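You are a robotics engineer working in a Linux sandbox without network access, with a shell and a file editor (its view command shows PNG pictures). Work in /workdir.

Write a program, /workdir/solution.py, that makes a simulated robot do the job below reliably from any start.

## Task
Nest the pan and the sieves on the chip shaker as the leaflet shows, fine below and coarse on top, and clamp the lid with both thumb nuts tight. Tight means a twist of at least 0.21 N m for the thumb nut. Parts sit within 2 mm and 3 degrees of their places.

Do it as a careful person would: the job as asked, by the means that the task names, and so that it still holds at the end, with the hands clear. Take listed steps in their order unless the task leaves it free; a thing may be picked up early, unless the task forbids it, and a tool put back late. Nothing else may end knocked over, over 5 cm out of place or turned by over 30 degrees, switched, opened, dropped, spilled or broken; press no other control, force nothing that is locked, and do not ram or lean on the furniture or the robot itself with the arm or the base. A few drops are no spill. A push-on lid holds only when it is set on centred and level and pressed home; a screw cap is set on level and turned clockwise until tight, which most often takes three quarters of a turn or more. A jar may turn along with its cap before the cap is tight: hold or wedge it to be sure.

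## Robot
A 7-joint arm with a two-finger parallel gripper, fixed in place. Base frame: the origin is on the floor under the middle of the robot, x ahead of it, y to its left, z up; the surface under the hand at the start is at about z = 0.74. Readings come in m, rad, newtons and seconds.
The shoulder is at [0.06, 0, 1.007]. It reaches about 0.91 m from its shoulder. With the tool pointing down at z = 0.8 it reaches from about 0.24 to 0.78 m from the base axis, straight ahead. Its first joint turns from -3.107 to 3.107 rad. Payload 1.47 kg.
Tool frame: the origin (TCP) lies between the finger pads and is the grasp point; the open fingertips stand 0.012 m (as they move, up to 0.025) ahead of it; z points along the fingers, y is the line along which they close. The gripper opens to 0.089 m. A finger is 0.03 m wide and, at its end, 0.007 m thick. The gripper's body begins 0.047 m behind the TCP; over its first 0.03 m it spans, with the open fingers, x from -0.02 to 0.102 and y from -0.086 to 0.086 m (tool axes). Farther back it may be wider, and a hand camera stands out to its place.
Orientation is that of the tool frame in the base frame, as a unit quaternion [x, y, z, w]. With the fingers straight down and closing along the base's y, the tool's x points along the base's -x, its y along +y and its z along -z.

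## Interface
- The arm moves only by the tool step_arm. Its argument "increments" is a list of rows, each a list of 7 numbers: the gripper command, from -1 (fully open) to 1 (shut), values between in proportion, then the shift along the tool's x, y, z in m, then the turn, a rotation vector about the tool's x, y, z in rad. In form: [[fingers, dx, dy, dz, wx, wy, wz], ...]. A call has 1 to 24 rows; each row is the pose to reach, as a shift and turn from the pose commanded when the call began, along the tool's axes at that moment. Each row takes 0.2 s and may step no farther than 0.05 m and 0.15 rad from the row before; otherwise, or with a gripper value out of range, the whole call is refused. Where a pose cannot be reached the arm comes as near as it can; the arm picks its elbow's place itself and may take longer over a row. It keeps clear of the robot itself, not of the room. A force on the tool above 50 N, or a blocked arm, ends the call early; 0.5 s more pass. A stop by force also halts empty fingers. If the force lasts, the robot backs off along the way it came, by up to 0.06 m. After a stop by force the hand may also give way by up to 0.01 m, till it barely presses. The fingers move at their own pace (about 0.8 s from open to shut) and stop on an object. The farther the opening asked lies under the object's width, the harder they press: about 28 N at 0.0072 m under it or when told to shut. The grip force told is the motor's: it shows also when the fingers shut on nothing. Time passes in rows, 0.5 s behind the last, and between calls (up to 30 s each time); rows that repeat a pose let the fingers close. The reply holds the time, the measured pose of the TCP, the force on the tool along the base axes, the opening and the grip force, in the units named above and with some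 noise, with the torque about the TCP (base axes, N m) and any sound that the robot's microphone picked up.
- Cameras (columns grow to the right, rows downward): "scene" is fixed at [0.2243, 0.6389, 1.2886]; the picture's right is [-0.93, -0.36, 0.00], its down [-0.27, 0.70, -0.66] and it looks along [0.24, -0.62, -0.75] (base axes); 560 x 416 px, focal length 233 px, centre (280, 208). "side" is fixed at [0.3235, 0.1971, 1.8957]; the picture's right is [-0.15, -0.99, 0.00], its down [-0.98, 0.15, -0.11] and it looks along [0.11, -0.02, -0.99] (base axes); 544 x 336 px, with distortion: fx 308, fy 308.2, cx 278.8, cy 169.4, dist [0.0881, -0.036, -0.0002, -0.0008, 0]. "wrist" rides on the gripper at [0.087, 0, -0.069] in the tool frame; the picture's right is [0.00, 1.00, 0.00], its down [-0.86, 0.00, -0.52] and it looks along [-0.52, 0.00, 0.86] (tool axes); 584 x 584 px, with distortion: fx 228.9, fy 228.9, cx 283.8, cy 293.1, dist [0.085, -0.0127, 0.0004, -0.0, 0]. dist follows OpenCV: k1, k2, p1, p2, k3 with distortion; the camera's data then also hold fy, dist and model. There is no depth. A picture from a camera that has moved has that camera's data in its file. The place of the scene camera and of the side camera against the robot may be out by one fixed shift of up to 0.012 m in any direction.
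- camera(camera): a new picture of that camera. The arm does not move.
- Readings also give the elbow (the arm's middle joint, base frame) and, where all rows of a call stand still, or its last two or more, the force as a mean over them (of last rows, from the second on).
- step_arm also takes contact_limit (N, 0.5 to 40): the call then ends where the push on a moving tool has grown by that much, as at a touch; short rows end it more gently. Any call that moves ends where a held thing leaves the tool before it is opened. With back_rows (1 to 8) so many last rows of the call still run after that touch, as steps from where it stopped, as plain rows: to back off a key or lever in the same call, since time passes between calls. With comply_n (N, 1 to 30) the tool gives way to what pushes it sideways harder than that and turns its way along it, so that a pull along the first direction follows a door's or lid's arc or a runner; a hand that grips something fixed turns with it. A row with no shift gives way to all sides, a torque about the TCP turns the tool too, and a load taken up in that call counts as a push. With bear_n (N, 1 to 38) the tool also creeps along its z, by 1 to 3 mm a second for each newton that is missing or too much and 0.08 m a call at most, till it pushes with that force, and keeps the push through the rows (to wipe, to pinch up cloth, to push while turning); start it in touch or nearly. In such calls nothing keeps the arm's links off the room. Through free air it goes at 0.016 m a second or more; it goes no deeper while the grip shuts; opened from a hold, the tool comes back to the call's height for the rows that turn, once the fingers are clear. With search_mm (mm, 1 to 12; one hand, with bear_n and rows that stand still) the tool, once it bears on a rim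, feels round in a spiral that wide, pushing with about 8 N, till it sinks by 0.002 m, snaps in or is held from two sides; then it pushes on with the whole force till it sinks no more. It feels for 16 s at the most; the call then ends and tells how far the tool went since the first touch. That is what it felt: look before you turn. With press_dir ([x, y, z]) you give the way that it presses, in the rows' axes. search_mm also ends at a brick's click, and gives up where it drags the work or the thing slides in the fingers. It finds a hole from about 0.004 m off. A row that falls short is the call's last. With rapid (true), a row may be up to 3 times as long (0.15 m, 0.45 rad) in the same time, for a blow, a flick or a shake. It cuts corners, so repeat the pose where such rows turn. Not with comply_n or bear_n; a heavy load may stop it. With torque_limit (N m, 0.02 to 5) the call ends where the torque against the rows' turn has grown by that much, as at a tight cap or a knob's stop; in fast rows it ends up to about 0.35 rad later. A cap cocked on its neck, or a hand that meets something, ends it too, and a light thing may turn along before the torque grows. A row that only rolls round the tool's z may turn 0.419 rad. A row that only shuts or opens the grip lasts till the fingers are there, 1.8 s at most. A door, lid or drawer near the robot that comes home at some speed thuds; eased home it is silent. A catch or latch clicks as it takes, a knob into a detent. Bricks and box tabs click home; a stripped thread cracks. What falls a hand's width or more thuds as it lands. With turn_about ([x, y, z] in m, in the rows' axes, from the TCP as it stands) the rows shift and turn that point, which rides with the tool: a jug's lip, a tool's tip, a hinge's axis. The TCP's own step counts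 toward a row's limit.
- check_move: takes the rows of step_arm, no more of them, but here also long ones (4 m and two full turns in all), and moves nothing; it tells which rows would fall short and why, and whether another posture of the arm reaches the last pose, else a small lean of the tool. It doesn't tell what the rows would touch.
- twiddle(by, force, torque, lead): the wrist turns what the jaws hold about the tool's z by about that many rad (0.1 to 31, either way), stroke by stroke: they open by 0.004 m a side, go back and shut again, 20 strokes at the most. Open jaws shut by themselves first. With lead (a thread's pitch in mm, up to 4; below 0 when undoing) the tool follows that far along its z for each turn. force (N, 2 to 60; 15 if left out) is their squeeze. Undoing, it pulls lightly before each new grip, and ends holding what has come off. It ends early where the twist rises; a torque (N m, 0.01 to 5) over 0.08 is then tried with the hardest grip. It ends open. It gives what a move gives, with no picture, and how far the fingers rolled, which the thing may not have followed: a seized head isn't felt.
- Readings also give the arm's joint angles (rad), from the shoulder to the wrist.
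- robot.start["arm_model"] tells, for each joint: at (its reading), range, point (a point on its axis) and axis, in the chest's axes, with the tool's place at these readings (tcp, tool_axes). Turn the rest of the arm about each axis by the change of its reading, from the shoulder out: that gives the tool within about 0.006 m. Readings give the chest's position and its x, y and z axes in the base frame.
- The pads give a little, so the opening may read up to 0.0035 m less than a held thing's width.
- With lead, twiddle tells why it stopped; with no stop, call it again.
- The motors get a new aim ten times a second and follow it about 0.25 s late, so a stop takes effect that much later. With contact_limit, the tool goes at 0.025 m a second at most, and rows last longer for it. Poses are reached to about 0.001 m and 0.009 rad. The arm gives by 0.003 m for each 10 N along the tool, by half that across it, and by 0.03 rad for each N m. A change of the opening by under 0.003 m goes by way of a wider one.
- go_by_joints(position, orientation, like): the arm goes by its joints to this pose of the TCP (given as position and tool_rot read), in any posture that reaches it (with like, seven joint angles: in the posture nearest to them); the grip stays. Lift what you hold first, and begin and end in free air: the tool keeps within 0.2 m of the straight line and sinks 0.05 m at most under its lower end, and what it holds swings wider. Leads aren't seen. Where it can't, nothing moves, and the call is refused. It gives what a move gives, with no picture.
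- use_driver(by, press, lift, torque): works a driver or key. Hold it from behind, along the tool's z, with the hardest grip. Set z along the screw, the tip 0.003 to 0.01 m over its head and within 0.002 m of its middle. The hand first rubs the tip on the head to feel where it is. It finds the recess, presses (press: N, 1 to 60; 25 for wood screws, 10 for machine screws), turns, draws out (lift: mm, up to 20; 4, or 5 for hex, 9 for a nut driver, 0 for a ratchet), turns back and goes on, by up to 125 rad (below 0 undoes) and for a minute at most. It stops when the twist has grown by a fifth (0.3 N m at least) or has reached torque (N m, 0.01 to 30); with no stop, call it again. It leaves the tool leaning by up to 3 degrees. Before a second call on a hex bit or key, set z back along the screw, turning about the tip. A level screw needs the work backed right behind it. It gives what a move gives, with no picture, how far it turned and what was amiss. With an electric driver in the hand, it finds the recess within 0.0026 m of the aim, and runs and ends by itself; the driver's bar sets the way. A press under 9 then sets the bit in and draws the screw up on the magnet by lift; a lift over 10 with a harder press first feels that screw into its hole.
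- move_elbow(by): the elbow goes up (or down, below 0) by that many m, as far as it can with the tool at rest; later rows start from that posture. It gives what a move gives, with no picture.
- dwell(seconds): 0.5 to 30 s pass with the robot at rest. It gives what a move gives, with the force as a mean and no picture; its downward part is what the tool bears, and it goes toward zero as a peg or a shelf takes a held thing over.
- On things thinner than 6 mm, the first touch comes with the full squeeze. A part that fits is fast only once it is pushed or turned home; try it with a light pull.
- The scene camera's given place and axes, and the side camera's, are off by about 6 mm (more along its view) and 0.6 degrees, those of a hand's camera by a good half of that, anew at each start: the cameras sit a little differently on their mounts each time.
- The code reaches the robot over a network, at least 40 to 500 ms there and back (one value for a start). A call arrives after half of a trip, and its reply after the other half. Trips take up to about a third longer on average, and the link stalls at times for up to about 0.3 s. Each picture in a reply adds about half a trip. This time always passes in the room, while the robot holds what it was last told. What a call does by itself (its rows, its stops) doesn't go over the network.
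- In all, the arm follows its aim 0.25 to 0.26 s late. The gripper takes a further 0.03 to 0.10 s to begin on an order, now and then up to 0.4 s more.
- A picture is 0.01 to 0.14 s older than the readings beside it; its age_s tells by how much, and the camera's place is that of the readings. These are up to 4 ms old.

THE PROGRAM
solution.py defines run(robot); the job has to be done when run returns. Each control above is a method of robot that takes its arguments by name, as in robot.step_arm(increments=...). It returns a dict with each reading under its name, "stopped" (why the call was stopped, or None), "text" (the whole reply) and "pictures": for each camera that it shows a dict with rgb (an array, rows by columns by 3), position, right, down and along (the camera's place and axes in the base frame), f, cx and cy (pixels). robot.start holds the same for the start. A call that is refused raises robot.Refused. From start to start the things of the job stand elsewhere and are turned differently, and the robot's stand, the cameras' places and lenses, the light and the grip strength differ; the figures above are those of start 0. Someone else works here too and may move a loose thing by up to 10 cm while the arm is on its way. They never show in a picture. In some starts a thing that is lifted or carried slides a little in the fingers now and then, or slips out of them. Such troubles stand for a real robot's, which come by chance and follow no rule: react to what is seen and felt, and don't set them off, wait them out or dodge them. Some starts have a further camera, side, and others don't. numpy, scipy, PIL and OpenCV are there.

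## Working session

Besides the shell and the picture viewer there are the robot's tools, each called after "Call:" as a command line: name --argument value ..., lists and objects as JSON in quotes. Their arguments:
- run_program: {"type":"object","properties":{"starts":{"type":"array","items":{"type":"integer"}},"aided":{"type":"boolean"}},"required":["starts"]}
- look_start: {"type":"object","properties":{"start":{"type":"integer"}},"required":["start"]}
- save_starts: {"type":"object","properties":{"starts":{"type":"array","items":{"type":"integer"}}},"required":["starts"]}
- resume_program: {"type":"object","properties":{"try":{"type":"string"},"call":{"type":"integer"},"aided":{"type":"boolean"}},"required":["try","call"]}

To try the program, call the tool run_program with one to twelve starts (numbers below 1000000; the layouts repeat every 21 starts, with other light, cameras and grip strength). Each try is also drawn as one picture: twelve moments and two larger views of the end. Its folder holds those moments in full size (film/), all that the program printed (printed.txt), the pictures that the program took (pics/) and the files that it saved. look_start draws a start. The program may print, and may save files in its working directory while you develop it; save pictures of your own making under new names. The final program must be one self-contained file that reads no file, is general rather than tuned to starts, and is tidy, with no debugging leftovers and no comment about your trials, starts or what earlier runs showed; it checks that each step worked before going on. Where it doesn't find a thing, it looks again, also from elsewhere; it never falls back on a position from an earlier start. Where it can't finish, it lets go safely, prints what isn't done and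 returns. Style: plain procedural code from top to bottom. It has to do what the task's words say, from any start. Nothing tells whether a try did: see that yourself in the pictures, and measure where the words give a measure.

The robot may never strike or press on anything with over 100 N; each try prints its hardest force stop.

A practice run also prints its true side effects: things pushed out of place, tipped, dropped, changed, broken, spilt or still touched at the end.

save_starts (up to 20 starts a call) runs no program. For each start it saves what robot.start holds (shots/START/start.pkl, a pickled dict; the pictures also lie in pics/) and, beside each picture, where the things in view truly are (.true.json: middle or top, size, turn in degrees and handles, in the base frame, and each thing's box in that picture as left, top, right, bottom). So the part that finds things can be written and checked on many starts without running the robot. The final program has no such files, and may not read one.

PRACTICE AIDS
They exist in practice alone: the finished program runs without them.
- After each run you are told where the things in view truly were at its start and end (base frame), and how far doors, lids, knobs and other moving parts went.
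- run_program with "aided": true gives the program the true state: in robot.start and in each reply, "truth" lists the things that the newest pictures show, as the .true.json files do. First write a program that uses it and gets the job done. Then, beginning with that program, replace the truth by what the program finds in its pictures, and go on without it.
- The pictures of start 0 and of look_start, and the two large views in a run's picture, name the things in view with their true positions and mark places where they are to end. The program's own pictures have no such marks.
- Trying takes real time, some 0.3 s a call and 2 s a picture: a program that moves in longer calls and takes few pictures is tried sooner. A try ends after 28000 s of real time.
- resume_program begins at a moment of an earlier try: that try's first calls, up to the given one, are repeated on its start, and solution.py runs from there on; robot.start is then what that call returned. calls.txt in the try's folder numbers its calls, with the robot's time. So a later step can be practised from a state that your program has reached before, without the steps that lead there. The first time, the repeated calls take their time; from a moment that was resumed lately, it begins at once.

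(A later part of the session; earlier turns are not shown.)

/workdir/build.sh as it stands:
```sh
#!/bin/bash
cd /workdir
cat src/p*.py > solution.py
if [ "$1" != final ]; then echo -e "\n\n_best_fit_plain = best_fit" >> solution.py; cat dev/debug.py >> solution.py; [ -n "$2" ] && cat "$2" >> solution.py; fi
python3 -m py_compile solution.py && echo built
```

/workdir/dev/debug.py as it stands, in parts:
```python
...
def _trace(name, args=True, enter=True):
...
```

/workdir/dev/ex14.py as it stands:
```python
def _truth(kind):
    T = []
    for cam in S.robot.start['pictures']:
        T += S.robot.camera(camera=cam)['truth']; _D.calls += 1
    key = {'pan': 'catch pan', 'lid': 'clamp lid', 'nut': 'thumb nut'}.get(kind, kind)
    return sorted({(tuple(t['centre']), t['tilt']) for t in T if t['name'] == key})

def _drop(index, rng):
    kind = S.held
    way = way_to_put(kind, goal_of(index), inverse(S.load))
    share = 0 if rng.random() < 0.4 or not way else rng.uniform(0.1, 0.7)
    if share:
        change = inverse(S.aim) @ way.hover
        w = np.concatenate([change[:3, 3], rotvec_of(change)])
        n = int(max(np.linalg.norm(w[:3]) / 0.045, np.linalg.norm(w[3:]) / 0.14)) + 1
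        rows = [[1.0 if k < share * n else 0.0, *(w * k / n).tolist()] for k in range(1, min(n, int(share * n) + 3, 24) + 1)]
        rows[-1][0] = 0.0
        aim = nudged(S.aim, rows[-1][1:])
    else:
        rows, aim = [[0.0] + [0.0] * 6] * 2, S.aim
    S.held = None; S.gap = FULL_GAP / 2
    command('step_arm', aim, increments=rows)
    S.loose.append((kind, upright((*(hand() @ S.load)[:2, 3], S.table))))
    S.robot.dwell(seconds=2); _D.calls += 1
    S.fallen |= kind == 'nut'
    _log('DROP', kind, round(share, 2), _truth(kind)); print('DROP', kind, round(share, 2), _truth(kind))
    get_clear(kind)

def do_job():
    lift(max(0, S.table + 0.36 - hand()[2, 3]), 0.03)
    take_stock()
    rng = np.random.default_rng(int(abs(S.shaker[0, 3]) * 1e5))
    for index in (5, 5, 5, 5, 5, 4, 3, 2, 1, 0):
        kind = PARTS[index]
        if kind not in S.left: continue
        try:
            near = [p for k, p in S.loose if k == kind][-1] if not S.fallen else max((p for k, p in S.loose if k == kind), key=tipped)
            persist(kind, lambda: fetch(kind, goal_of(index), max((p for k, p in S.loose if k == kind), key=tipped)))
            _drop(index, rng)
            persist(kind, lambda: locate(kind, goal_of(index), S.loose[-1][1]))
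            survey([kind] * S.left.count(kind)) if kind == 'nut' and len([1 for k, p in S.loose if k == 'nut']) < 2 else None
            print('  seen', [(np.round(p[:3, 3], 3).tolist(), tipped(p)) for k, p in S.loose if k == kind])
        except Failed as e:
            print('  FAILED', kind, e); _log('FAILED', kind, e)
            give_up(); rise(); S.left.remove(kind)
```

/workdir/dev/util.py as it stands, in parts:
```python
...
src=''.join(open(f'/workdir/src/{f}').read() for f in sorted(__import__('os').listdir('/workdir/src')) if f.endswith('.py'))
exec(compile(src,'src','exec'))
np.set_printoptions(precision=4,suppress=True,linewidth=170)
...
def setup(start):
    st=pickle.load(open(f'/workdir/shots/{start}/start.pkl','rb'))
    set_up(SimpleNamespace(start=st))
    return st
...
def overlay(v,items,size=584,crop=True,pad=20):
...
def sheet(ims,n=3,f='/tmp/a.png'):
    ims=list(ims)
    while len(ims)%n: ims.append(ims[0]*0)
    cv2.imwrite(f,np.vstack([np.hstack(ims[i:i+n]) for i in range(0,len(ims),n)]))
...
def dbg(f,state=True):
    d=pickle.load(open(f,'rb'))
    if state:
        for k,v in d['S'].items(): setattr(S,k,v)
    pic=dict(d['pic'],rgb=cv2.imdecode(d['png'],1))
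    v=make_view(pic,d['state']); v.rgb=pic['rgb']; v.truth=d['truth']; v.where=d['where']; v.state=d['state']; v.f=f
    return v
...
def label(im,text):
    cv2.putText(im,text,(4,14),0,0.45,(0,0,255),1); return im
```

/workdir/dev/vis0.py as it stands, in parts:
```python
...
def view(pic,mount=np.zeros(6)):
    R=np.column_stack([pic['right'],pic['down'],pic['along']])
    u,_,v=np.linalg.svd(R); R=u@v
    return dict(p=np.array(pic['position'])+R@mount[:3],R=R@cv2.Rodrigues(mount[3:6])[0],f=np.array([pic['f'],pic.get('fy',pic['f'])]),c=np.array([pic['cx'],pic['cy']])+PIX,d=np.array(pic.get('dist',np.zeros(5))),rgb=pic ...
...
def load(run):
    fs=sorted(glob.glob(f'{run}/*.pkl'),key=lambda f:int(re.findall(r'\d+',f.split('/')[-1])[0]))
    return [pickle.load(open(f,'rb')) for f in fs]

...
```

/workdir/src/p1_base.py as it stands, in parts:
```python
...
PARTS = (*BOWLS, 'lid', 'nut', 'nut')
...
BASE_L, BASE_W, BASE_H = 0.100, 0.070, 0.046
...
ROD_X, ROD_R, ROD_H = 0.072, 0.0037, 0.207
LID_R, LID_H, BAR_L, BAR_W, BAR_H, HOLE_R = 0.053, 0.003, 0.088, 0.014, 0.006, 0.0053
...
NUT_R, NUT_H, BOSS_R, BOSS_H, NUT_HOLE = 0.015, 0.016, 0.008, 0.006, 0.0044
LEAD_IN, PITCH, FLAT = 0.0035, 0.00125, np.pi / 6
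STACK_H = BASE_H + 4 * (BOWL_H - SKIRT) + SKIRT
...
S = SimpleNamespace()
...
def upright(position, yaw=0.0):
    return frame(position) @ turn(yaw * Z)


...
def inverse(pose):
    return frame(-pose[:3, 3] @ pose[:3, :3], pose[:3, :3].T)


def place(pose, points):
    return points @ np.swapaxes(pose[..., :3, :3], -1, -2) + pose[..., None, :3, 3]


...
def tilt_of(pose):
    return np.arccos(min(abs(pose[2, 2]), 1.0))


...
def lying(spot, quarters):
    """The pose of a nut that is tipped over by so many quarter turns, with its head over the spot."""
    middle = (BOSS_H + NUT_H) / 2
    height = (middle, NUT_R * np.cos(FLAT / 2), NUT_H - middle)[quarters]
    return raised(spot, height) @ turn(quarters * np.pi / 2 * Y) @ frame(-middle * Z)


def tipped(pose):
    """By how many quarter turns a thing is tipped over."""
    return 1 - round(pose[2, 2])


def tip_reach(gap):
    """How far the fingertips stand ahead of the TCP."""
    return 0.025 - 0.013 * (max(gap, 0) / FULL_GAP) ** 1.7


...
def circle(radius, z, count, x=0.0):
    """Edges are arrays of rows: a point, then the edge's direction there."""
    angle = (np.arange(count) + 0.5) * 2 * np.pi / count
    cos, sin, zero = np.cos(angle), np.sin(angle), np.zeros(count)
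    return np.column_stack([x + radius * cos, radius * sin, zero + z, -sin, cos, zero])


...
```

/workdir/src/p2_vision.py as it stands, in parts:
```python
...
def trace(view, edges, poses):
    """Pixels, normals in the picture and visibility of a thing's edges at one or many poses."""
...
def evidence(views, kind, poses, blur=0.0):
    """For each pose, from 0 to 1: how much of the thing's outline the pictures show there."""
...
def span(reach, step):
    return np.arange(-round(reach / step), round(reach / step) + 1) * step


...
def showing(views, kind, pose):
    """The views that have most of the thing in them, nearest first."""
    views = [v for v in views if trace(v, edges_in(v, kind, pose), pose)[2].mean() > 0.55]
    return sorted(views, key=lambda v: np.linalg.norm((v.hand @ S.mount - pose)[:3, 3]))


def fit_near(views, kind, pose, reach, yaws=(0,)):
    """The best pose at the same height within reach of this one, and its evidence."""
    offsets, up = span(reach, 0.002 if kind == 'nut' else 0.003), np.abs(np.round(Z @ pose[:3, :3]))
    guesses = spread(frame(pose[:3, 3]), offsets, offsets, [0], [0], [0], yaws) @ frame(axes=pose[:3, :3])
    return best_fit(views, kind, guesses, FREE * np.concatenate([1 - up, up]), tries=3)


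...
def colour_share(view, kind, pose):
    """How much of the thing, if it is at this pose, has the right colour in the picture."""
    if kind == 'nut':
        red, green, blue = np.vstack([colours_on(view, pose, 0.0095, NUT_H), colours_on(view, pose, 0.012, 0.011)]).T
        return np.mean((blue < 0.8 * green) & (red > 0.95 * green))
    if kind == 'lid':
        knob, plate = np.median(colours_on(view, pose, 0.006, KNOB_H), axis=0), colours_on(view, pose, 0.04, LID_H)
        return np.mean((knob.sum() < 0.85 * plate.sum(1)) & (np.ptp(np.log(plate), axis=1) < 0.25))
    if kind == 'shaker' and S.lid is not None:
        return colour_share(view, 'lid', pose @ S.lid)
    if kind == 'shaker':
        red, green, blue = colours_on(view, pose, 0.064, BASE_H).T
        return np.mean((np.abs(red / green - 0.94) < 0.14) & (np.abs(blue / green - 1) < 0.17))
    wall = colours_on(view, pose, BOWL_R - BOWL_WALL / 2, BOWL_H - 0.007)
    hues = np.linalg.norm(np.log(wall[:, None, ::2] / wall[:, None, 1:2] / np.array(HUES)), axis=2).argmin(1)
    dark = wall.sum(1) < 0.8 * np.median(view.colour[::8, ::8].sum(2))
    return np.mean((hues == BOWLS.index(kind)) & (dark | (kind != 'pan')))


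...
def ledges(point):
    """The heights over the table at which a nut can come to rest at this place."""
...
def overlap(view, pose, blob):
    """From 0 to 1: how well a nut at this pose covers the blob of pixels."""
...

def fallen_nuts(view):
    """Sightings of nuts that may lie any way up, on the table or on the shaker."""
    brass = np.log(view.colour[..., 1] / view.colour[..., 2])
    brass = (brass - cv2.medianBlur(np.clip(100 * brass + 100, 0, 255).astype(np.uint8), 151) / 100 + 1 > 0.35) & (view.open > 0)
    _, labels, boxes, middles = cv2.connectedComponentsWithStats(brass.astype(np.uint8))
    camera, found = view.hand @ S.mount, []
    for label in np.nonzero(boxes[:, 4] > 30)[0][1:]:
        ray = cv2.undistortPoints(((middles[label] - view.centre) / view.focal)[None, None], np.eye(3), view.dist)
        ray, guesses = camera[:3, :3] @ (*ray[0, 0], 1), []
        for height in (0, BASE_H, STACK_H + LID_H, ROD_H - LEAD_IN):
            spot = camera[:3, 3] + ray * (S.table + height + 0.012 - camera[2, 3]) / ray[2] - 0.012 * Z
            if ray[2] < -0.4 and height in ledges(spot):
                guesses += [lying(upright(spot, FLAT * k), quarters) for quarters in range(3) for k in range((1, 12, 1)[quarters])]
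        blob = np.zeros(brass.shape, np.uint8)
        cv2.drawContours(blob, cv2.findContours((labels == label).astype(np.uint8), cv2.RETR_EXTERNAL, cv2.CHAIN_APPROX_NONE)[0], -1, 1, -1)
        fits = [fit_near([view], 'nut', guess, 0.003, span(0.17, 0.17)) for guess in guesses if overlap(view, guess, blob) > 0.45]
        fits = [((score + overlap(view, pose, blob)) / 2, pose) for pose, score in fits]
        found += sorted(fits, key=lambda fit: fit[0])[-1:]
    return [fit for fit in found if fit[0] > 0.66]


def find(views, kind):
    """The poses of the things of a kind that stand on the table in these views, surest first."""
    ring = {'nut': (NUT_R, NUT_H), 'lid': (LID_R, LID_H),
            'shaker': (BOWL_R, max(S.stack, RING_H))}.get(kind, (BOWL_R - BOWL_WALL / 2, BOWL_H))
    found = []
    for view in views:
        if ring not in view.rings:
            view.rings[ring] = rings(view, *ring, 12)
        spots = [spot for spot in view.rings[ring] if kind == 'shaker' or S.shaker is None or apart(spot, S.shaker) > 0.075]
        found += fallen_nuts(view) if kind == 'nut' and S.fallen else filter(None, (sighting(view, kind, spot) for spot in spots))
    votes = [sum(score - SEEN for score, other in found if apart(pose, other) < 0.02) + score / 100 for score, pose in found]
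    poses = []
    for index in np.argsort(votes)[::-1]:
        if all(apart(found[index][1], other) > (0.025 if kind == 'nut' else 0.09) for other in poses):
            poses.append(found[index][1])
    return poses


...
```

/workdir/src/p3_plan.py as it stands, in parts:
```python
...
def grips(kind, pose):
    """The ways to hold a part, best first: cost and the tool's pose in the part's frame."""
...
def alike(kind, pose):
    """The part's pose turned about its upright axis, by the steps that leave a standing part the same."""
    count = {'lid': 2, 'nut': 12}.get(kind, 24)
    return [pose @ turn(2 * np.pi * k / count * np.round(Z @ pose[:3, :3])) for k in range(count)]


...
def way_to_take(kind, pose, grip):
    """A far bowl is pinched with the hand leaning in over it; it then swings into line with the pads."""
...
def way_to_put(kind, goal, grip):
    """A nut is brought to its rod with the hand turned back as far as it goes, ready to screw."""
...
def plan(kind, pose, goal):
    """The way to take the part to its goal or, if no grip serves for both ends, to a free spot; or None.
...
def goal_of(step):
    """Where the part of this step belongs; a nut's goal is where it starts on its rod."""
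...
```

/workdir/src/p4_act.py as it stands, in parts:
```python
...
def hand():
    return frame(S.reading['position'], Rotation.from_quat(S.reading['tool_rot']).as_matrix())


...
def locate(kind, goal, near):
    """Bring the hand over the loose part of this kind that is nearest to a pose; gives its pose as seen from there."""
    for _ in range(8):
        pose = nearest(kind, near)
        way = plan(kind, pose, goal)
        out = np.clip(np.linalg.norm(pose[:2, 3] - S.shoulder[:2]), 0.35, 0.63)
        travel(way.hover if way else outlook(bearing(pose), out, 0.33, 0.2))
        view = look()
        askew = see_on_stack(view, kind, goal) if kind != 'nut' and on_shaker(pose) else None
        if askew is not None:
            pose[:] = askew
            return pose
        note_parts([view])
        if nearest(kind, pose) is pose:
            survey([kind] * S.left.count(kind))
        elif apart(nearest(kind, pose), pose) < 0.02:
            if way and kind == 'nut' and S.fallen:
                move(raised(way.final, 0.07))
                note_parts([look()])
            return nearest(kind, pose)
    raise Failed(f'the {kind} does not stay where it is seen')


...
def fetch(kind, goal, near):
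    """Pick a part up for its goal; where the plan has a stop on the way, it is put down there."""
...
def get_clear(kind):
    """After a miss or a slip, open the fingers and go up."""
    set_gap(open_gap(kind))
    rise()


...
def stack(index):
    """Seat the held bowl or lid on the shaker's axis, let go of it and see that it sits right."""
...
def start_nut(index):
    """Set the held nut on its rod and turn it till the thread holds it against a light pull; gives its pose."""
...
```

```bash
cd /workdir; python3 - <<'E'
p='src/p2_vision.py'; s=open(p).read()
i=s.index('def fallen_nuts(view):'); j=s.index('def find(views, kind):')
s=s[:i]+'''def brass_blobs(view):
    """The patches of brass colour in the picture: for each its filled shape and the ray through its middle."""
    yellow = np.clip(100 * np.log(view.colour[..., 1] / view.colour[..., 2]) + 100, 0, 255).astype(np.uint8)
    brass = (cv2.subtract(yellow, cv2.medianBlur(yellow, 151)) > 35) * view.open
    for contour in cv2.findContours(brass, cv2.RETR_EXTERNAL, cv2.CHAIN_APPROX_NONE)[0]:
        if cv2.contourArea(contour) > 25:
            blob = cv2.drawContours(np.zeros_like(brass), [contour], -1, 1, -1)
            middle = (np.argwhere(blob).mean(0)[::-1] - view.centre) / view.focal
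            ray = cv2.undistortPoints(middle[None, None], np.eye(3), view.dist)[0, 0]
            yield blob, (view.hand @ S.mount)[:3, :3] @ (*ray, 1)


def fallen_nuts(view):
    """Sightings of nuts that may lie any way up, on the table or on the shaker."""
    camera, found = (view.hand @ S.mount)[:3, 3], []
    for blob, ray in brass_blobs(view):
        guesses = []
        for height in (0, BASE_H, STACK_H + LID_H, ROD_H - LEAD_IN):
            spot = camera + ray * (S.table + height + 0.012 - camera[2]) / ray[2] - 0.012 * Z
            if ray[2] < -0.4 and height in ledges(spot):
                guesses += [upright(spot), lying(upright(spot), 2)]
                guesses += [lying(upright(spot, FLAT * k), 1) for k in range(12)]
        fits = [fit_near([view], 'nut', guess, 0.003, span(0.17, 0.17))
                for guess in guesses if overlap(view, guess, blob) > 0.45]
        flipped = any(tipped(pose) == 2 and evidence([view], 'boss', pose[None])[0] > 0.5 for pose, _ in fits)
        fits = [((score + overlap(view, pose, blob)) / 2, pose)
                for pose, score in fits if tipped(pose) != (0 if flipped else 2)]
        found += sorted(fits, key=lambda fit: fit[0])[-1:]
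    return [fit for fit in found if fit[0] > 0.64]


'''+s[j:]
open(p,'w').write(s)
p='src/p1_base.py'; s=open(p).read()
s=s.replace('''    if kind == 'lid':
        disc =''','''    if kind == 'boss':
        edges = np.vstack([circle(BOSS_R, z, 32) for z in (0, BOSS_H)])
        return edges[edges[:, :2] @ eye[:2] > 0]
    if kind == 'lid':
        disc =''')
s=s.replace('''def tip_reach(gap):''','''def righted(pose):
    """The pose that a fallen nut would have if it stood upright in its place."""
    return pose @ inverse(lying(np.eye(4), tipped(pose)))


def tip_reach(gap):''')
open(p,'w').write(s)
p='src/p4_act.py'; s=open(p).read()
s=s.replace('''        way = plan(kind, pose, goal)
        out = np.clip''','''        way = plan(kind, righted(pose), goal)
        out = np.clip''')
open(p,'w').write(s)
E
cat > t29.py <<'E'
exec(open('dev/util.py').read())
import re,collections
R=collections.defaultdict(list)
for run in sorted(glob.glob('runs/024*')):
    st=int(run.split('start')[1]); setup(st)
    L=open(run+'/trace.txt').read().split('\n')
    for i,l in enumerate(L):
        if 'FAILED nut' in l:
            n=[int(m[1]) for x in L[:i] for m in [re.search(r'look (\d+)',x)] if m][-1]
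            v=dbg(f'{run}/v{n:03d}.pkl')
            print(run,n,l[20:80],'held',S.held)
            for t in v.truth:
                if t['name']=='thumb nut': print('   true',t['centre'],t['tilt'],'local',place(inverse(S.shaker),np.array([t['centre']]))[0].round(3))
            print('   ',[x for x in L[i-8:i] if 'plan' in x][-1:])
E
python3 t29.py
```

```text
runs/024_start1 24 nut the nut cannot be reached with a grip that is clear of t held None
   true [0.593, 0.271, 0.748] 0 local [ 0.06  -0.094  0.008]
   true [0.592, 0.382, 0.748] 180 local [ 0.139 -0.016  0.008]
    [' 172.3 #99    < plan [nut, <0.5921 0.2721 0.7398 y7.4 t0.0>, <0.5336 0.3454 0.9433 y45.7 t0.0>] = None']
runs/024_start1 25 nut the nut cannot be reached with a grip that is clear of t held None
   true [0.593, 0.271, 0.748] 0 local [ 0.06  -0.094  0.008]
   true [0.592, 0.382, 0.748] 180 local [ 0.139 -0.016  0.008]
    [' 172.3 #100   < plan [nut, <0.5921 0.2720 0.7398 y6.3 t0.0>, <0.5336 0.3454 0.9433 y45.7 t0.0>] = None']
runs/024_start12 18 nut the nut cannot be reached with a grip that is clear of t held None
   true [0.87, -0.183, 0.756] 132 local [ 0.32  -0.013  0.017]
   true [0.616, -0.325, 0.748] 0 local [ 0.046 -0.111  0.009]
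    [' 134.3 #72    < plan [nut, <0.8692 -0.1826 0.7389 y9.6 t0.0>, <0.6231 -0.2116 0.9424 y9.5 t0.0>] = None']
runs/024_start12 30 nut the nut cannot be reached with a grip that is clear of t held None
   true [0.87, -0.183, 0.756] 132 local [ 0.32  -0.013  0.017]
   true [0.65, -0.483, 0.748] 180 local [ 0.054 -0.272  0.009]
    [' 221.3 #113   < plan [nut, <0.8715 -0.1709 0.7534 y-76.4 t90.0>, <0.6231 -0.2116 0.9424 y9.5 t0.0>] = None']
runs/024_start4 23 nut there is no room to put the nut down held nut
   true [0.589, -0.666, 0.748] 0 local [ 0.446 -0.102  0.009]
   true [0.303, -0.49, 0.811] 128 local [ 0.11  -0.081  0.072]
    []
runs/024_start4 25 nut the nut cannot be reached with a grip that is clear of t held None
   true [0.589, -0.666, 0.748] 0 local [ 0.446 -0.102  0.009]
   true [0.608, -0.157, 0.748] 180 local [0.223 0.356 0.009]
    [' 179.2 #97    < plan [nut, <0.5887 -0.6667 0.7386 y-0.6 t0.0>, <0.3071 -0.4005 0.9421 y-28.1 t0.0>] = None']
runs/024_start8 34 nut the nut cannot be reached with a grip that is clear of t held None
   true [0.432, -0.348, 0.793] 180 local [0.059 0.042 0.054]
   true [0.576, -0.146, 0.748] 0 local [0.245 0.207 0.009]
    [' 221.6 #119   < plan [nut, <0.4329 -0.3496 0.7846 y-16.2 t0.0>, <0.4537 -0.3864 0.9421 y12.8 t0.0>] = None']
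runs/024_start8 35 nut the nut cannot be reached with a grip that is clear of t held None
   true [0.432, -0.348, 0.793] 180 local [0.059 0.042 0.054]
   true [0.576, -0.146, 0.748] 0 local [0.245 0.207 0.009]
    [' 221.6 #120   < plan [nut, <0.4330 -0.3494 0.7846 y6.5 t0.0>, <0.4537 -0.3864 0.9421 y12.8 t0.0>] = None']
```

```bash
cd /workdir; python3 - <<'E'
p='src/p3_plan.py'; s=open(p).read()
s=s.replace('''    """The part's pose turned about its upright axis, by the steps that leave a standing part the same."""
    count = {'lid': 2, 'nut': 12}.get(kind, 24)''','''    """The part's pose turned about its upright axis, by the steps that leave a standing part about the same."""
    count = {'lid': 2, 'nut': 36 if S.fallen else 12}.get(kind, 24)''')
open(p,'w').write(s)
s=open('dev/ex14.py').read()
s=s[:s.index('def do_job')].replace("share = 0 if rng.random() < 0.4 or not way else rng.uniform(0.1, 0.7)","share = rng.uniform(0.05, 0.3)").replace("/ 0.045","/ 0.025")
s=s.replace("    get_clear(kind)\n","    return _truth(kind)\n")
s+='''
_drops = {5: 0, 6: 0}
def fit_part(index):
    fetch(PARTS[index], goal_of(index), goal_of(index))
    if index >= 5 and _drops[index] < 3:
        T = _drop(index, np.random.default_rng(int(abs(S.shaker[0, 3]) * 1e5) + index * 10 + _drops[index]))
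        _drops[index] += 3 if any(t[1] > 45 for t in T) else 1
        raise Lost
    return start_nut(index) if PARTS[index] == 'nut' else stack(index)
_trace('fit_part')
'''
open('dev/ex15.py','w').write(s)
E
./build.sh dbg dev/ex15.py
```

```text
built
```

Call:
run_program --starts '[2,7,8,13,14,19]' --aided true

```text
start 2: the program ran to its end; ended at 308 s after 194 calls; force stops 0; side effects: none; picture: runs/025_start2/film.png
truly, at the start (base frame, m): chip shaker middle [0.47, -0.367, 0.844], turned 175.0 degrees; catch pan middle [0.649, -0.476, 0.761], turned 88.0 degrees; fine sieve middle [0.603, 0.085, 0.761], turned -95.0 degrees; medium sieve middle [0.503, -0.677, 0.761], turned -3.0 degrees; coarse sieve middle [0.763, -0.075, 0.761], turned -119.0 degrees; clamp lid middle [0.343, -0.129, 0.755], turned 69.0 degrees; thumb nut middle [0.616, -0.311, 0.748], turned -163.0 degrees; thumb nut middle [0.424, -0.537, 0.748], turned -74.0 degrees
truly, at the end (base frame, m): chip shaker middle [0.47, -0.367, 0.844], turned 175.0 degrees; catch pan middle [0.469, -0.368, 0.807], turned 36.0 degrees; fine sieve middle [0.47, -0.367, 0.841], turned 33.0 degrees; medium sieve middle [0.47, -0.367, 0.875], turned -69.0 degrees; coarse sieve middle [0.47, -0.367, 0.909], turned -169.0 degrees; clamp lid middle [0.469, -0.367, 0.945], turned -5.0 degrees; thumb nut middle [0.598, -0.341, 0.748], turned -69.0 degrees; thumb nut middle [0.424, -0.537, 0.748], turned -74.0 degrees; leaflet middle [0.83, -0.416, 0.873], turned -94.0 degrees
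DROP nut 0.26 [((0.424, -0.537, 0.748), 0), ((0.598, -0.341, 0.748), 180)]
Stopped: the nut cannot be reached with a grip that is clear of the other things. Not done: fitting the nut, fitting the nut, clamping the lid
end t 307.9 views 57 cpu 57

start 7: the program ran to its end; ended at 472 s after 263 calls; force stops 0; side effects: none; picture: runs/025_start7/film.png
truly, at the start (base frame, m): chip shaker middle [0.412, -0.489, 0.844], turned -137.0 degrees; catch pan middle [0.292, -0.636, 0.761], turned -156.0 degrees; fine sieve middle [0.564, -0.559, 0.761], turned 59.0 degrees; medium sieve middle [0.099, -0.575, 0.761], turned -131.0 degrees; coarse sieve middle [0.665, -0.291, 0.761], turned -177.0 degrees; clamp lid middle [0.424, -0.203, 0.755], turned -41.0 degrees; thumb nut middle [0.332, -0.382, 0.748], turned 134.0 degrees; thumb nut middle [0.238, -0.369, 0.748], turned -134.0 degrees
truly, at the end (base frame, m): chip shaker middle [0.412, -0.489, 0.844], turned -137.0 degrees; catch pan middle [0.412, -0.49, 0.807], turned -23.0 degrees; fine sieve middle [0.413, -0.489, 0.841], turned 86.0 degrees; medium sieve middle [0.413, -0.489, 0.875], turned -148.0 degrees; coarse sieve middle [0.413, -0.489, 0.909], turned 122.0 degrees; clamp lid middle [0.413, -0.489, 0.945], turned -137.0 degrees; thumb nut middle [0.228, -0.239, 0.748], turned -39.0 degrees; thumb nut middle [0.464, -0.439, 0.944], turned 41.0 degrees
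DROP nut 0.09 [((0.228, -0.239, 0.748), 180), ((0.238, -0.369, 0.748), 0)]
Stopped: there is no room to put the nut down. Not done: fitting the nut, clamping the lid
end t 472.4 views 57 cpu 46

start 8: the program ran to its end; ended at 909 s after 549 calls; force stops 0; side effects: none; picture: runs/025_start8/film.png
truly, at the start (base frame, m): chip shaker middle [0.383, -0.402, 0.844], turned 13.0 degrees; catch pan middle [0.641, -0.284, 0.761], turned 140.0 degrees; fine sieve middle [0.739, 0.166, 0.761], turned -25.0 degrees; medium sieve middle [0.727, -0.569, 0.761], turned -114.0 degrees; coarse sieve middle [0.683, -0.06, 0.761], turned -51.0 degrees; clamp lid middle [0.446, 0.041, 0.755], turned -100.0 degrees; thumb nut middle [0.463, -0.19, 0.748], turned 102.0 degrees; thumb nut middle [0.576, -0.146, 0.748], turned 10.0 degrees
truly, at the end (base frame, m): chip shaker middle [0.383, -0.402, 0.844], turned 13.0 degrees; catch pan middle [0.383, -0.402, 0.807], turned -161.0 degrees; fine sieve middle [0.384, -0.402, 0.841], turned -57.0 degrees; medium sieve middle [0.383, -0.402, 0.875], turned -176.0 degrees; coarse sieve middle [0.383, -0.402, 0.909], turned -97.0 degrees; clamp lid middle [0.382, -0.401, 0.945], turned -167.0 degrees; thumb nut middle [0.461, 0.014, 0.754], turned -90.0 degrees; thumb nut middle [0.454, -0.386, 0.944], turned 136.0 degrees
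DROP nut 0.06 [((0.508, -0.331, 0.748), 180), ((0.576, -0.146, 0.748), 0)]
Stopped: the nut could not be brought to its place. Not done: fitting the nut, clamping the lid
end t 909.0 views 131 cpu 133

start 13: the program ran to its end; ended at 882 s after 558 calls; force stops 0; side effects: sv nut0 was dropped, not set down; picture: runs/025_start13/film.png
truly, at the start (base frame, m): chip shaker middle [0.498, 0.012, 0.844], turned -161.0 degrees; catch pan middle [0.726, 0.075, 0.761], turned -178.0 degrees; fine sieve middle [0.496, 0.405, 0.761], turned -74.0 degrees; medium sieve middle [0.403, -0.204, 0.761], turned -141.0 degrees; coarse sieve middle [0.721, 0.382, 0.761], turned -46.0 degrees; clamp lid middle [0.49, 0.23, 0.755], turned -82.0 degrees; thumb nut middle [0.652, -0.044, 0.748], turned 53.0 degrees; thumb nut middle [0.583, -0.294, 0.748], turned -142.0 degrees
truly, at the end (base frame, m): chip shaker middle [0.498, 0.012, 0.844], turned -161.0 degrees; catch pan middle [0.498, 0.012, 0.807], turned 174.0 degrees; fine sieve middle [0.498, 0.012, 0.841], turned -111.0 degrees; medium sieve middle [0.498, 0.013, 0.875], turned -93.0 degrees; coarse sieve middle [0.497, 0.013, 0.909], turned -150.0 degrees; clamp lid middle [0.499, 0.014, 0.945], turned -161.0 degrees; thumb nut middle [0.243, -0.15, 0.755], turned 114.0 degrees; thumb nut middle [0.566, 0.035, 0.944], turned 60.0 degrees
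DROP nut 0.24 [((0.583, -0.294, 0.748), 0), ((0.703, 0.0, 0.748), 180)]
DROP nut 0.25 [((0.481, 0.274, 0.748), 0), ((0.566, 0.035, 0.944), 0)]
DROP nut 0.09 [((0.453, 0.265, 0.748), 180), ((0.566, 0.035, 0.944), 0)]
Stopped: the nut does not stay where it is seen. Not done: fitting the nut, clamping the lid
end t 881.8 views 151 cpu 135

start 14: the program ran to its end; ended at 894 s after 518 calls; force stops 0; side effects: sv nut0 was dropped, not set down; sv nut1 was dropped, not set down; picture: runs/025_start14/film.png
truly, at the start (base frame, m): chip shaker middle [0.45, 0.078, 0.844], turned 102.0 degrees; catch pan middle [0.665, -0.079, 0.761], turned 2.0 degrees; fine sieve middle [0.725, 0.38, 0.761], turned 19.0 degrees; medium sieve middle [0.679, -0.265, 0.761], turned 159.0 degrees; coarse sieve middle [0.75, 0.102, 0.761], turned 27.0 degrees; clamp lid middle [0.496, 0.325, 0.755], turned -66.0 degrees; thumb nut middle [0.419, -0.139, 0.748], turned 14.0 degrees; thumb nut middle [0.567, -0.125, 0.748], turned 82.0 degrees
truly, at the end (base frame, m): chip shaker middle [0.45, 0.078, 0.844], turned 102.0 degrees; catch pan middle [0.45, 0.078, 0.807], turned -93.0 degrees; fine sieve middle [0.45, 0.078, 0.841], turned 1.0 degrees; medium sieve middle [0.45, 0.078, 0.875], turned 142.0 degrees; coarse sieve middle [0.451, 0.079, 0.909], turned 53.0 degrees; clamp lid middle [0.451, 0.077, 0.945], turned -78.0 degrees; thumb nut middle [0.464, 0.007, 0.944], turned -33.0 degrees; thumb nut middle [0.494, 0.333, 0.754], turned -50.0 degrees
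DROP nut 0.28 [((0.432, -0.096, 0.748), 0), ((0.567, -0.125, 0.748), 0)]
DROP nut 0.23 [((0.444, -0.063, 0.748), 0), ((0.567, -0.125, 0.748), 0)]
DROP nut 0.27 [((0.42, -0.063, 0.748), 0), ((0.567, -0.125, 0.748), 0)]
DROP nut 0.15 [((0.464, 0.007, 0.944), 0), ((0.587, -0.135, 0.748), 0)]
DROP nut 0.06 [((0.455, -0.192, 0.748), 180), ((0.464, 0.007, 0.944), 0)]
Stopped: the nut does not stay where it is seen. Not done: fitting the nut, clamping the lid
end t 894.0 views 131 cpu 149

start 19: the program ran to its end; ended at 935 s after 602 calls; force stops 0; side effects: sv nut1 was dropped, not set down; sv nut0 was dropped, not set down; picture: runs/025_start19/film.png
truly, at the start (base frame, m): chip shaker middle [0.495, -0.055, 0.844], turned -168.0 degrees; catch pan middle [0.767, -0.336, 0.761], turned 162.0 degrees; fine sieve middle [0.688, 0.122, 0.761], turned 135.0 degrees; medium sieve middle [0.431, -0.471, 0.761], turned 114.0 degrees; coarse sieve middle [0.7, -0.1, 0.761], turned -111.0 degrees; clamp lid middle [0.495, 0.184, 0.755], turned -63.0 degrees; thumb nut middle [0.541, -0.451, 0.748], turned -60.0 degrees; thumb nut middle [0.559, -0.291, 0.748], turned 147.0 degrees
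truly, at the end (base frame, m): chip shaker middle [0.495, -0.055, 0.844], turned -168.0 degrees; catch pan middle [0.495, -0.055, 0.807], turned 115.0 degrees; fine sieve middle [0.496, -0.055, 0.841], turned 117.0 degrees; medium sieve middle [0.496, -0.056, 0.875], turned 171.0 degrees; coarse sieve middle [0.496, -0.056, 0.909], turned -114.0 degrees; clamp lid middle [0.495, -0.056, 0.945], turned -168.0 degrees; thumb nut middle [0.493, 0.186, 0.754], turned 110.0 degrees; thumb nut middle [0.566, -0.04, 0.944], turned -10.0 degrees
DROP nut 0.18 [((0.49, -0.273, 0.748), 0), ((0.541, -0.451, 0.748), 0)]
DROP nut 0.13 [((0.5, -0.238, 0.748), 0), ((0.541, -0.451, 0.748), 0)]
DROP nut 0.14 [((0.505, -0.21, 0.748), 0), ((0.541, -0.451, 0.748), 0)]
DROP nut 0.08 [((0.566, -0.04, 0.944), 0), ((0.672, -0.564, 0.748), 180)]
Stopped: the nut could not be brought to its place. Not done: fitting the nut, clamping the lid
end t 935.3 views 132 cpu 113
```

```bash
cd /workdir; for s in 8 13; do echo == $s; awk '/DROP/{f=1} f' runs/025_start$s/trace.txt | grep -E "DROP|< plan|> set_aside|! [a-z_]* (Lost|Fail)|< locate|look .*thumb|STOP|stopped" | grep -v "! fit_part\|! fetch\|torque" | sed -E "s/ M \[[^]]*\]//; s/ +/ /g; s/0\.([0-9]{4})/.\1/g; s/stopped in row.*/STOP/; s/\[nut, (<[^>]*>), <[^>]*>\]/\1/" | cut -c1-140 | awk -v s=$s '(s==8 && NR>14 && NR<62) || (s==13 && NR<34)'; done
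```

```text
== 8
 302.1 #194 < plan <.5760 -.1463 .7393 y-4.6 t0.0> = way(<.5760 -.1463 .7655 y-14.6 t0.0 v> c0.024)
 314.8 #203 look 58 thumb nut[0.576, -0.144, 0.803]y9.0t1
 320.2 #206 look 59 thumb nut[0.454, -0.386, 1.012]y90.0t1
 321.6 #208 look 60 thumb nut[0.454, -0.385, 0.966]y90.0t1
 324.7 #210 step 10 {'contact_limit': 3} <.4529 -.3871 .9684 y64.1 t0.3 v> e [-0.5, -0.6, 5.1] F [0.0, -0.4, -0.9] g .0296 STOP
 326.1 #211 step 4 {'contact_limit': 3} <.4529 -.3871 .9684 y64.1 t0.3 v> e [-0.0, -0.1, 1.7] F [0.2, 1.0, 0.0] g .0296 STOP
 333.1 #213 step 14 {'contact_limit': 5} <.4539 -.3852 .9678 y-115.8 t0.3 v> e [1.0, 2.1, -12.6] F [-1.0, 3.0, -0.7] g .0296 STOP
 439.2 #270 < plan <.4568 -.0118 .7393 y1.9 t0.0> = way(<.4568 -.0118 .7655 y1.9 t0.0 v> c0.024)
 442.6 #273 look 61 medium sieve[0.383, -0.402, 0.875]y-176.0t0 coarse sieve[0.383, -0.402, 0.909]y-97.0t0 clamp lid[0.382, -0.401, 0.945]y-
 442.6 #273 < plan <.4572 -.0124 .7393 y179.1 t0.0> = way(<.4572 -.0124 .7655 y-0.9 t0.0 v> c0.024)
 466.4 #291 < plan <.4568 -.0133 .7393 y179.6 t0.0> = way(<.4568 -.0133 .7655 y-0.4 t0.0 v> c0.024)
 480.9 #295 < locate = <.4460 -.0126 .7538 y0.6 t90.0>
 480.9 #295 < plan <.4460 -.0126 .7538 y0.6 t90.0> = way(<.4555 -.0125 .7689 y0.6 t29.8 v> c0.019)
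 497.6 #305 look 73 thumb nut[0.46, -0.013, 0.809]y90.0t90
 500.0 #306 > set_aside [<.5813 -.2029 .7538 y0.0 t90.0>]
 501.6 #308 look 74 thumb nut[0.594, -0.214, 1.016]y47.0t103
 507.5 #310 step 13 {'contact_limit': 3} <.5887 -.2093 .7693 y-39.8 t29.5 v> e [0.5, -0.7, 4.2] F [0.0, 0.4, -0.3] g .0289 STOP
 513.8 #314 < plan <.5898 -.2100 .7393 y-40.0 t0.0> = way(<.5898 -.2100 .7655 y-20.0 t0.0 v> c0.024)
 515.4 #316 look 75 thumb nut[0.592, -0.212, 0.754]y50.0t90
 515.4 #316 < plan <.5900 -.2111 .7393 y139.1 t0.0> = way(<.5900 -.2111 .7655 y-20.9 t0.0 v> c0.024)
 520.7 #319 < locate = <.5982 -.2174 .7538 y140.8 t90.0>
 520.7 #319 < plan <.5982 -.2174 .7538 y140.8 t90.0> = way(<.5909 -.2114 .7689 y140.8 t29.8 v> c0.019)
 538.5 #328 look 79 thumb nut[0.592, -0.213, 0.808]y51.0t90
 540.8 #329 > set_aside [<.5160 -.0946 .7538 y0.0 t90.0>]
 544.6 #331 look 80 thumb nut[0.526, -0.096, 1.015]y-100.0t90
 550.5 #333 step 14 {'contact_limit': 3} <.5269 -.0964 .7695 y-9.9 t29.9 v> e [1.9, 0.3, 5.8] F [-0.8, 0.3, -0.2] g .0287 STOP
 555.8 #336 < plan <.5268 -.0965 .7393 y-10.0 t0.0> = way(<.5268 -.0965 .7655 y-10.0 t0.0 v> c0.024)
 557.5 #338 look 81 thumb nut[0.526, -0.096, 0.754]y-100.0t90
 561.1 #340 < locate = <.5181 -.0951 .7538 y-9.9 t90.0>
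 561.1 #340 < plan <.5181 -.0951 .7538 y-9.9 t90.0> = way(<.5275 -.0967 .7689 y-9.9 t29.8 v> c0.019)
 576.4 #349 look 84 thumb nut[0.526, -0.097, 0.809]y-100.0t90
 578.9 #350 > set_aside [<.4507 .0138 .7538 y0.0 t90.0>]
 580.2 #352 look 85 thumb nut[0.46, 0.014, 1.015]y-90.0t90
 586.0 #354 step 14 {'contact_limit': 3} <.4610 .0138 .7697 y-0.1 t29.9 v> e [0.4, 0.0, 4.1] F [0.7, -0.4, 0.4] g .0288 STOP
 591.0 #357 < plan <.4617 .0138 .7393 y0.0 t0.0> = way(<.4617 .0138 .7655 y0.0 t0.0 v> c0.024)
 592.6 #359 look 86 thumb nut[0.46, 0.014, 0.754]y-90.0t90
 596.1 #361 < locate = <.4517 .0138 .7538 y0.1 t90.0>
 596.1 #361 < plan <.4517 .0138 .7538 y0.1 t90.0> = way(<.4612 .0138 .7689 y0.1 t29.8 v> c0.019)
 611.4 #370 look 89 thumb nut[0.458, 0.014, 0.811]y-90.0t90
 613.8 #371 > set_aside [<.5813 -.2029 .7538 y0.0 t90.0>]
 616.1 #373 look 90 thumb nut[0.591, -0.209, 1.014]y-126.0t77
 622.8 #375 step 14 {'contact_limit': 3} <.5897 -.2093 .7693 y-39.9 t29.5 v> e [0.4, 0.2, 3.9] F [0.1, -0.2, -0.7] g .0288 STOP
 629.0 #379 < plan <.5898 -.2100 .7393 y-40.0 t0.0> = way(<.5898 -.2100 .7655 y-20.0 t0.0 v> c0.024)
 630.6 #381 look 91 thumb nut[0.588, -0.208, 0.754]y-130.0t90
 634.0 #383 < locate = <.5815 -.2027 .7538 y-39.6 t90.0>
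 634.0 #383 < plan <.5815 -.2027 .7538 y-39.6 t90.0> = way(<.5888 -.2087 .7689 y-39.6 t29.8 v> c0.019)
 648.8 #392 look 94 thumb nut[0.588, -0.207, 0.81]y-129.0t90
== 13
 237.8 #167 DROP nut 0.24 [((0.583, -0.294, 0.748), 0), ((0.703, 0.0, 0.748), 180)]
 242.6 #174 < plan <.6151 -.0095 .7382 y0.0 t0.0> = None
 248.4 #176 look 45 thumb nut[0.703, 0.0, 0.748]y126.0t180
 248.4 #176 < plan <.7039 .0002 .7382 y-10.5 t0.0> = way(<.7039 .0002 .7644 y-0.5 t0.0 v> c0.024)
 255.8 #180 < locate = <.7021 -.0002 .7542 y-159.8 t0.0 v>
 255.8 #180 < plan <.7021 -.0002 .7542 y-159.8 t0.0 v> = way(<.7022 -.0128 .7647 y90.2 t60.2 v> c0.011)
 272.4 #189 look 49 thumb nut[0.703, 0.001, 0.802]y126.0t180
 274.9 #190 > set_aside [<.3921 -.2039 .7527 y0.0 t90.0>]
 278.8 #192 look 50 thumb nut[0.386, -0.201, 1.019]y60.0t90
 284.1 #194 step 13 {'contact_limit': 3} <.4020 -.2103 .7691 y-29.9 t29.7 v> e [0.3, -2.7, 11.2] F [-0.1, 0.6, 0.3] g .0291 STOP
 289.1 #197 < plan <.3826 -.1984 .7382 y150.0 t0.0> = way(<.3826 -.1984 .7644 y-30.0 t0.0 v> c0.024)
 290.8 #199 look 51 thumb nut[0.384, -0.205, 0.755]y61.0t90
 294.2 #201 < locate = <.3722 -.1983 .7527 y-29.0 t90.0>
 294.2 #201 < plan <.3722 -.1983 .7527 y-29.0 t90.0> = way(<.3805 -.2029 .7677 y-29.0 t29.8 v> c0.019)
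 309.4 #210 look 54 thumb nut[0.384, -0.204, 0.808]y61.0t90
 311.9 #211 > set_aside [<.4782 .3552 .7527 y0.0 t90.0>]
 314.3 #213 look 55 thumb nut[0.49, 0.365, 1.016]y123.0t102
 319.1 #215 step 13 {'contact_limit': 3} <.4854 .3592 .7787 y40.0 t26.4 v> e [1.6, -0.5, 15.5] F [-0.1, -0.3, 0.4] g .0001 STOP
 319.1 #215 ! set_aside Lost()
 324.5 #218 < plan <.4798 .3547 .7382 y0.0 t0.0> = way(<.4798 .3547 .7644 y40.0 t0.0 v> c0.024)
 326.3 #220 look 56 thumb nut[0.501, 0.373, 0.748]y164.0t0
 326.3 #220 < plan <.5826 -.2947 .7382 y-4.7 t0.0> = way(<.5826 -.2947 .7644 y-24.7 t0.0 v> c0.024)
 334.8 #224 < locate = <.5826 -.2943 .7382 y-4.0 t0.0>
 334.8 #224 < plan <.5826 -.2943 .7382 y-4.0 t0.0> = way(<.5826 -.2943 .7644 y-34.0 t0.0 v> c0.024)
 347.9 #233 look 60 thumb nut[0.583, -0.295, 0.803]y-141.0t0
 353.5 #236 look 61 thumb nut[0.566, 0.037, 1.011]y7.0t1
 355.1 #238 look 62 thumb nut[0.567, 0.037, 0.966]y7.0t1
 358.1 #240 step 10 {'contact_limit': 3} <.5665 .0367 .9727 y112.8 t0.2 v> e [0.0, 1.3, 9.0] F [0.0, -0.9, 1.3] g .0289 STOP
 366.2 #241 step 2 {'bear_n': 8, 'search_mm': 5} <.5666 .0346 .9683 y112.6 t0.3 v> e [0.1, -2.2, -4.0] F [-0.2, 0.8, 0.4] g .0289 STOP
 367.3 #242 step 3 {'contact_limit': 3} <.5666 .0346 .9683 y112.6 t0.3 v> e [-0.0, 0.1, 2.1] F [-0.6, -0.7, 0.4] g .0289 STOP
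 374.1 #244 step 13 {'contact_limit': 5} <.5659 .0362 .9677 y-67.4 t0.2 v> e [-0.8, 1.5, -12.5] F [-0.1, 2.9, -1.2] g .0289 STOP
 483.2 #302 < plan <.5008 .3734 .7382 y0.7 t0.0> = way(<.5008 .3734 .7644 y40.7 t0.0 v> c0.024)
 487.2 #305 look 63 coarse sieve[0.497, 0.013, 0.909]y-150.0t0 clamp lid[0.499, 0.014, 0.945]y-161.0t0 thumb nut[0.566, 0.035, 0.944]y60.0t0
```

```bash
cd /workdir; cat > t30.py <<'E'
exec(open('dev/util.py').read())
setup(8)
v=dbg('runs/025_start8/v090.pkl'); S.held=None; S.loose=[]
b=0.4
for out in (0.35,0.42,0.5,0.58,0.66):
    row=''
    for h in np.arange(-180,180,15):
        spot=upright((*(S.shoulder[:2]+out*np.array([np.cos(b),np.sin(b)])),S.table),b+np.radians(h))
        pose=lying(spot,1); G=grips('nut',pose)
        ok=[k for k,(c,g) in enumerate(G[:4]) if way_to_take('nut',pose,g)]
        row+=(''.join(map(str,ok)) or '-').ljust(5)
    print(out,row)
print('    ',''.join(str(h).ljust(5) for h in np.arange(-180,180,15)))
spot=upright((0.55,0.1,S.table))
for q in (1,2):
    pose=lying(spot,q)
    for k,(c,g) in enumerate(grips('nut',pose)[:4]):
        w=way_to_put('nut',lying(spot,q-1),g); print(q,k,w and (round(w.cost,2),round(w.clear,3),np.degrees(tilt_of(w.final)).round(),w.final[2,2].round(2)))
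E
python3 t30.py; awk '/DROP/{f=1} f' runs/025_start7/trace.txt | grep -E "< plan|> set_aside|! [a-z_]* (Lost|Fail)|look .*thumb|load" | tail -7 | cut -c1-200
```

```text
0.35 3    23   23   23   23   23   23   23   23   23   23   23   2    23   23   23   23   23   23   23   23   23   23   23   
0.42 3    23   23   23   23   23   23   23   23   23   23   23   2    23   23   23   23   23   23   23   23   23   23   23   
0.5 13   23   23   23   023  023  0123 123  123  23   23   23   02   23   23   23   123  123  0123 023  023  23   23   23   
0.58 1    23   23   23   123  0123 0123 0123 023  23   23   23   0    23   23   23   023  0123 0123 0123 123  23   23   23   
0.66 1    2    12   12   12   123  0123 023  03   03   03   3    0    3    03   03   03   023  0123 123  12   12   12   2    
     -180 -165 -150 -135 -120 -105 -90  -75  -60  -45  -30  -15  0    15   30   45   60   75   90   105  120  135  150  165  
1 0 None
1 1 (np.float64(0.14), np.float64(0.014), np.float64(30.0), np.float64(-0.87))
1 2 None
1 3 None
2 0 None
2 1 (np.float64(0.0), np.float64(0.017), np.float64(30.0), np.float64(-0.87))
2 2 None
2 3 None
 451.4 #257     load [0.0089 0.0002 0.0118] axis [0.6718 0.0062 0.7407] True
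 454.3 #258    > set_aside [<0.0998 -0.5747 0.7559 y180.0 t0.0 v>]
 454.3 #258    ! set_aside Failed('there is no room to put the nut down')
 454.3 #258   ! fetch Failed('there is no room to put the nut down')
 454.3 #258  ! fit_part Failed('there is no room to put the nut down')
 454.3 #258  > set_aside [<0.0998 -0.5747 0.7399 y0.0 t0.0>]
 454.3 #258  ! set_aside Failed('there is no room to put the nut down')
```

```bash
cd /workdir; cat > t31.py <<'E'
exec(open('dev/util.py').read().replace("exec(compile(src,","src=src.replace('fit[0] > 0.64','fit[0] > 0.4');exec(compile(src,"))
import collections
setup(1)
R=collections.defaultdict(list); ims=[]
for f in sorted(glob.glob('runs/025*/v*.pkl')):
    d=pickle.load(open(f,'rb'))
    if not d['S']['fallen'] or d['S']['held'] or not d['truth']: continue
    T=[t for t in d['truth'] if t['name']=='thumb nut' and t['centre'][2]<0.8]
    if not T: continue
    v=dbg(f); F=fallen_nuts(v)
    for t in T:
        q=round(t['tilt']/90); P=lying(upright((*t['centre'][:2],S.table)),0)
        if not showing([v],'nut',P): continue
        dist=np.linalg.norm((v.hand@S.mount)[:3,3]-t['centre']); rng='near' if dist<0.24 else 'hover' if dist<0.42 else 'far'
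        m=[(s,p) for s,p in F if np.linalg.norm(righted(p)[:2,3]-t['centre'][:2])<0.02]
        R[(rng,q,tipped(m[0][1]) if m else None)].append(m[0][0] if m else 0)
        if rng!='far' and (not m or m[0][0]<0.66 or (rng=='near' and q!=tipped(m[0][1]))):
            ims.append(label(overlay(v,[('nut',m[0][1] if m else P)],200,pad=10),f"{f[14:-4]} {q} {m and tipped(m[0][1])} {m and round(m[0][0],2)}"))
    for s,p in F:
        if all(np.linalg.norm(righted(p)[:2,3]-t['centre'][:2])>0.02 for t in T): R[('false',)].append(s)
for k in sorted(R,key=str): print(k,len(R[k]),np.percentile(R[k],[0,10,50,100]).round(2))
print(len(ims)); sheet(ims[::max(1,len(ims)//18)][:18],6)
E
timeout 570 python3 t31.py
```

```text
('false',) 26 [0.4  0.42 0.47 0.52]
('far', 0, 0) 2 [0.83 0.83 0.84 0.85]
('far', 0, 1) 1 [0.61 0.61 0.61 0.61]
('far', 0, 2) 6 [0.72 0.74 0.78 0.8 ]
('far', 0, None) 1 [0. 0. 0. 0.]
('far', 1, 1) 63 [0.51 0.54 0.58 0.77]
('far', 1, 2) 3 [0.57 0.57 0.57 0.57]
('far', 1, None) 2 [0. 0. 0. 0.]
('far', 2, 0) 2 [0.72 0.72 0.74 0.76]
('far', 2, 2) 2 [0.8  0.8  0.81 0.81]
('hover', 0, 0) 24 [0.77 0.82 0.88 0.9 ]
('hover', 0, 2) 10 [0.81 0.81 0.83 0.85]
('hover', 1, 1) 49 [0.61 0.61 0.65 0.7 ]
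('hover', 2, 0) 13 [0.67 0.76 0.83 0.9 ]
('hover', 2, 2) 3 [0.75 0.76 0.78 0.83]
('near', 0, 0) 32 [0.81 0.83 0.86 0.89]
('near', 1, 1) 52 [0.79 0.8  0.84 0.88]
('near', 2, 0) 1 [0.84 0.84 0.84 0.84]
('near', 2, 2) 12 [0.64 0.69 0.81 0.85]
33
```

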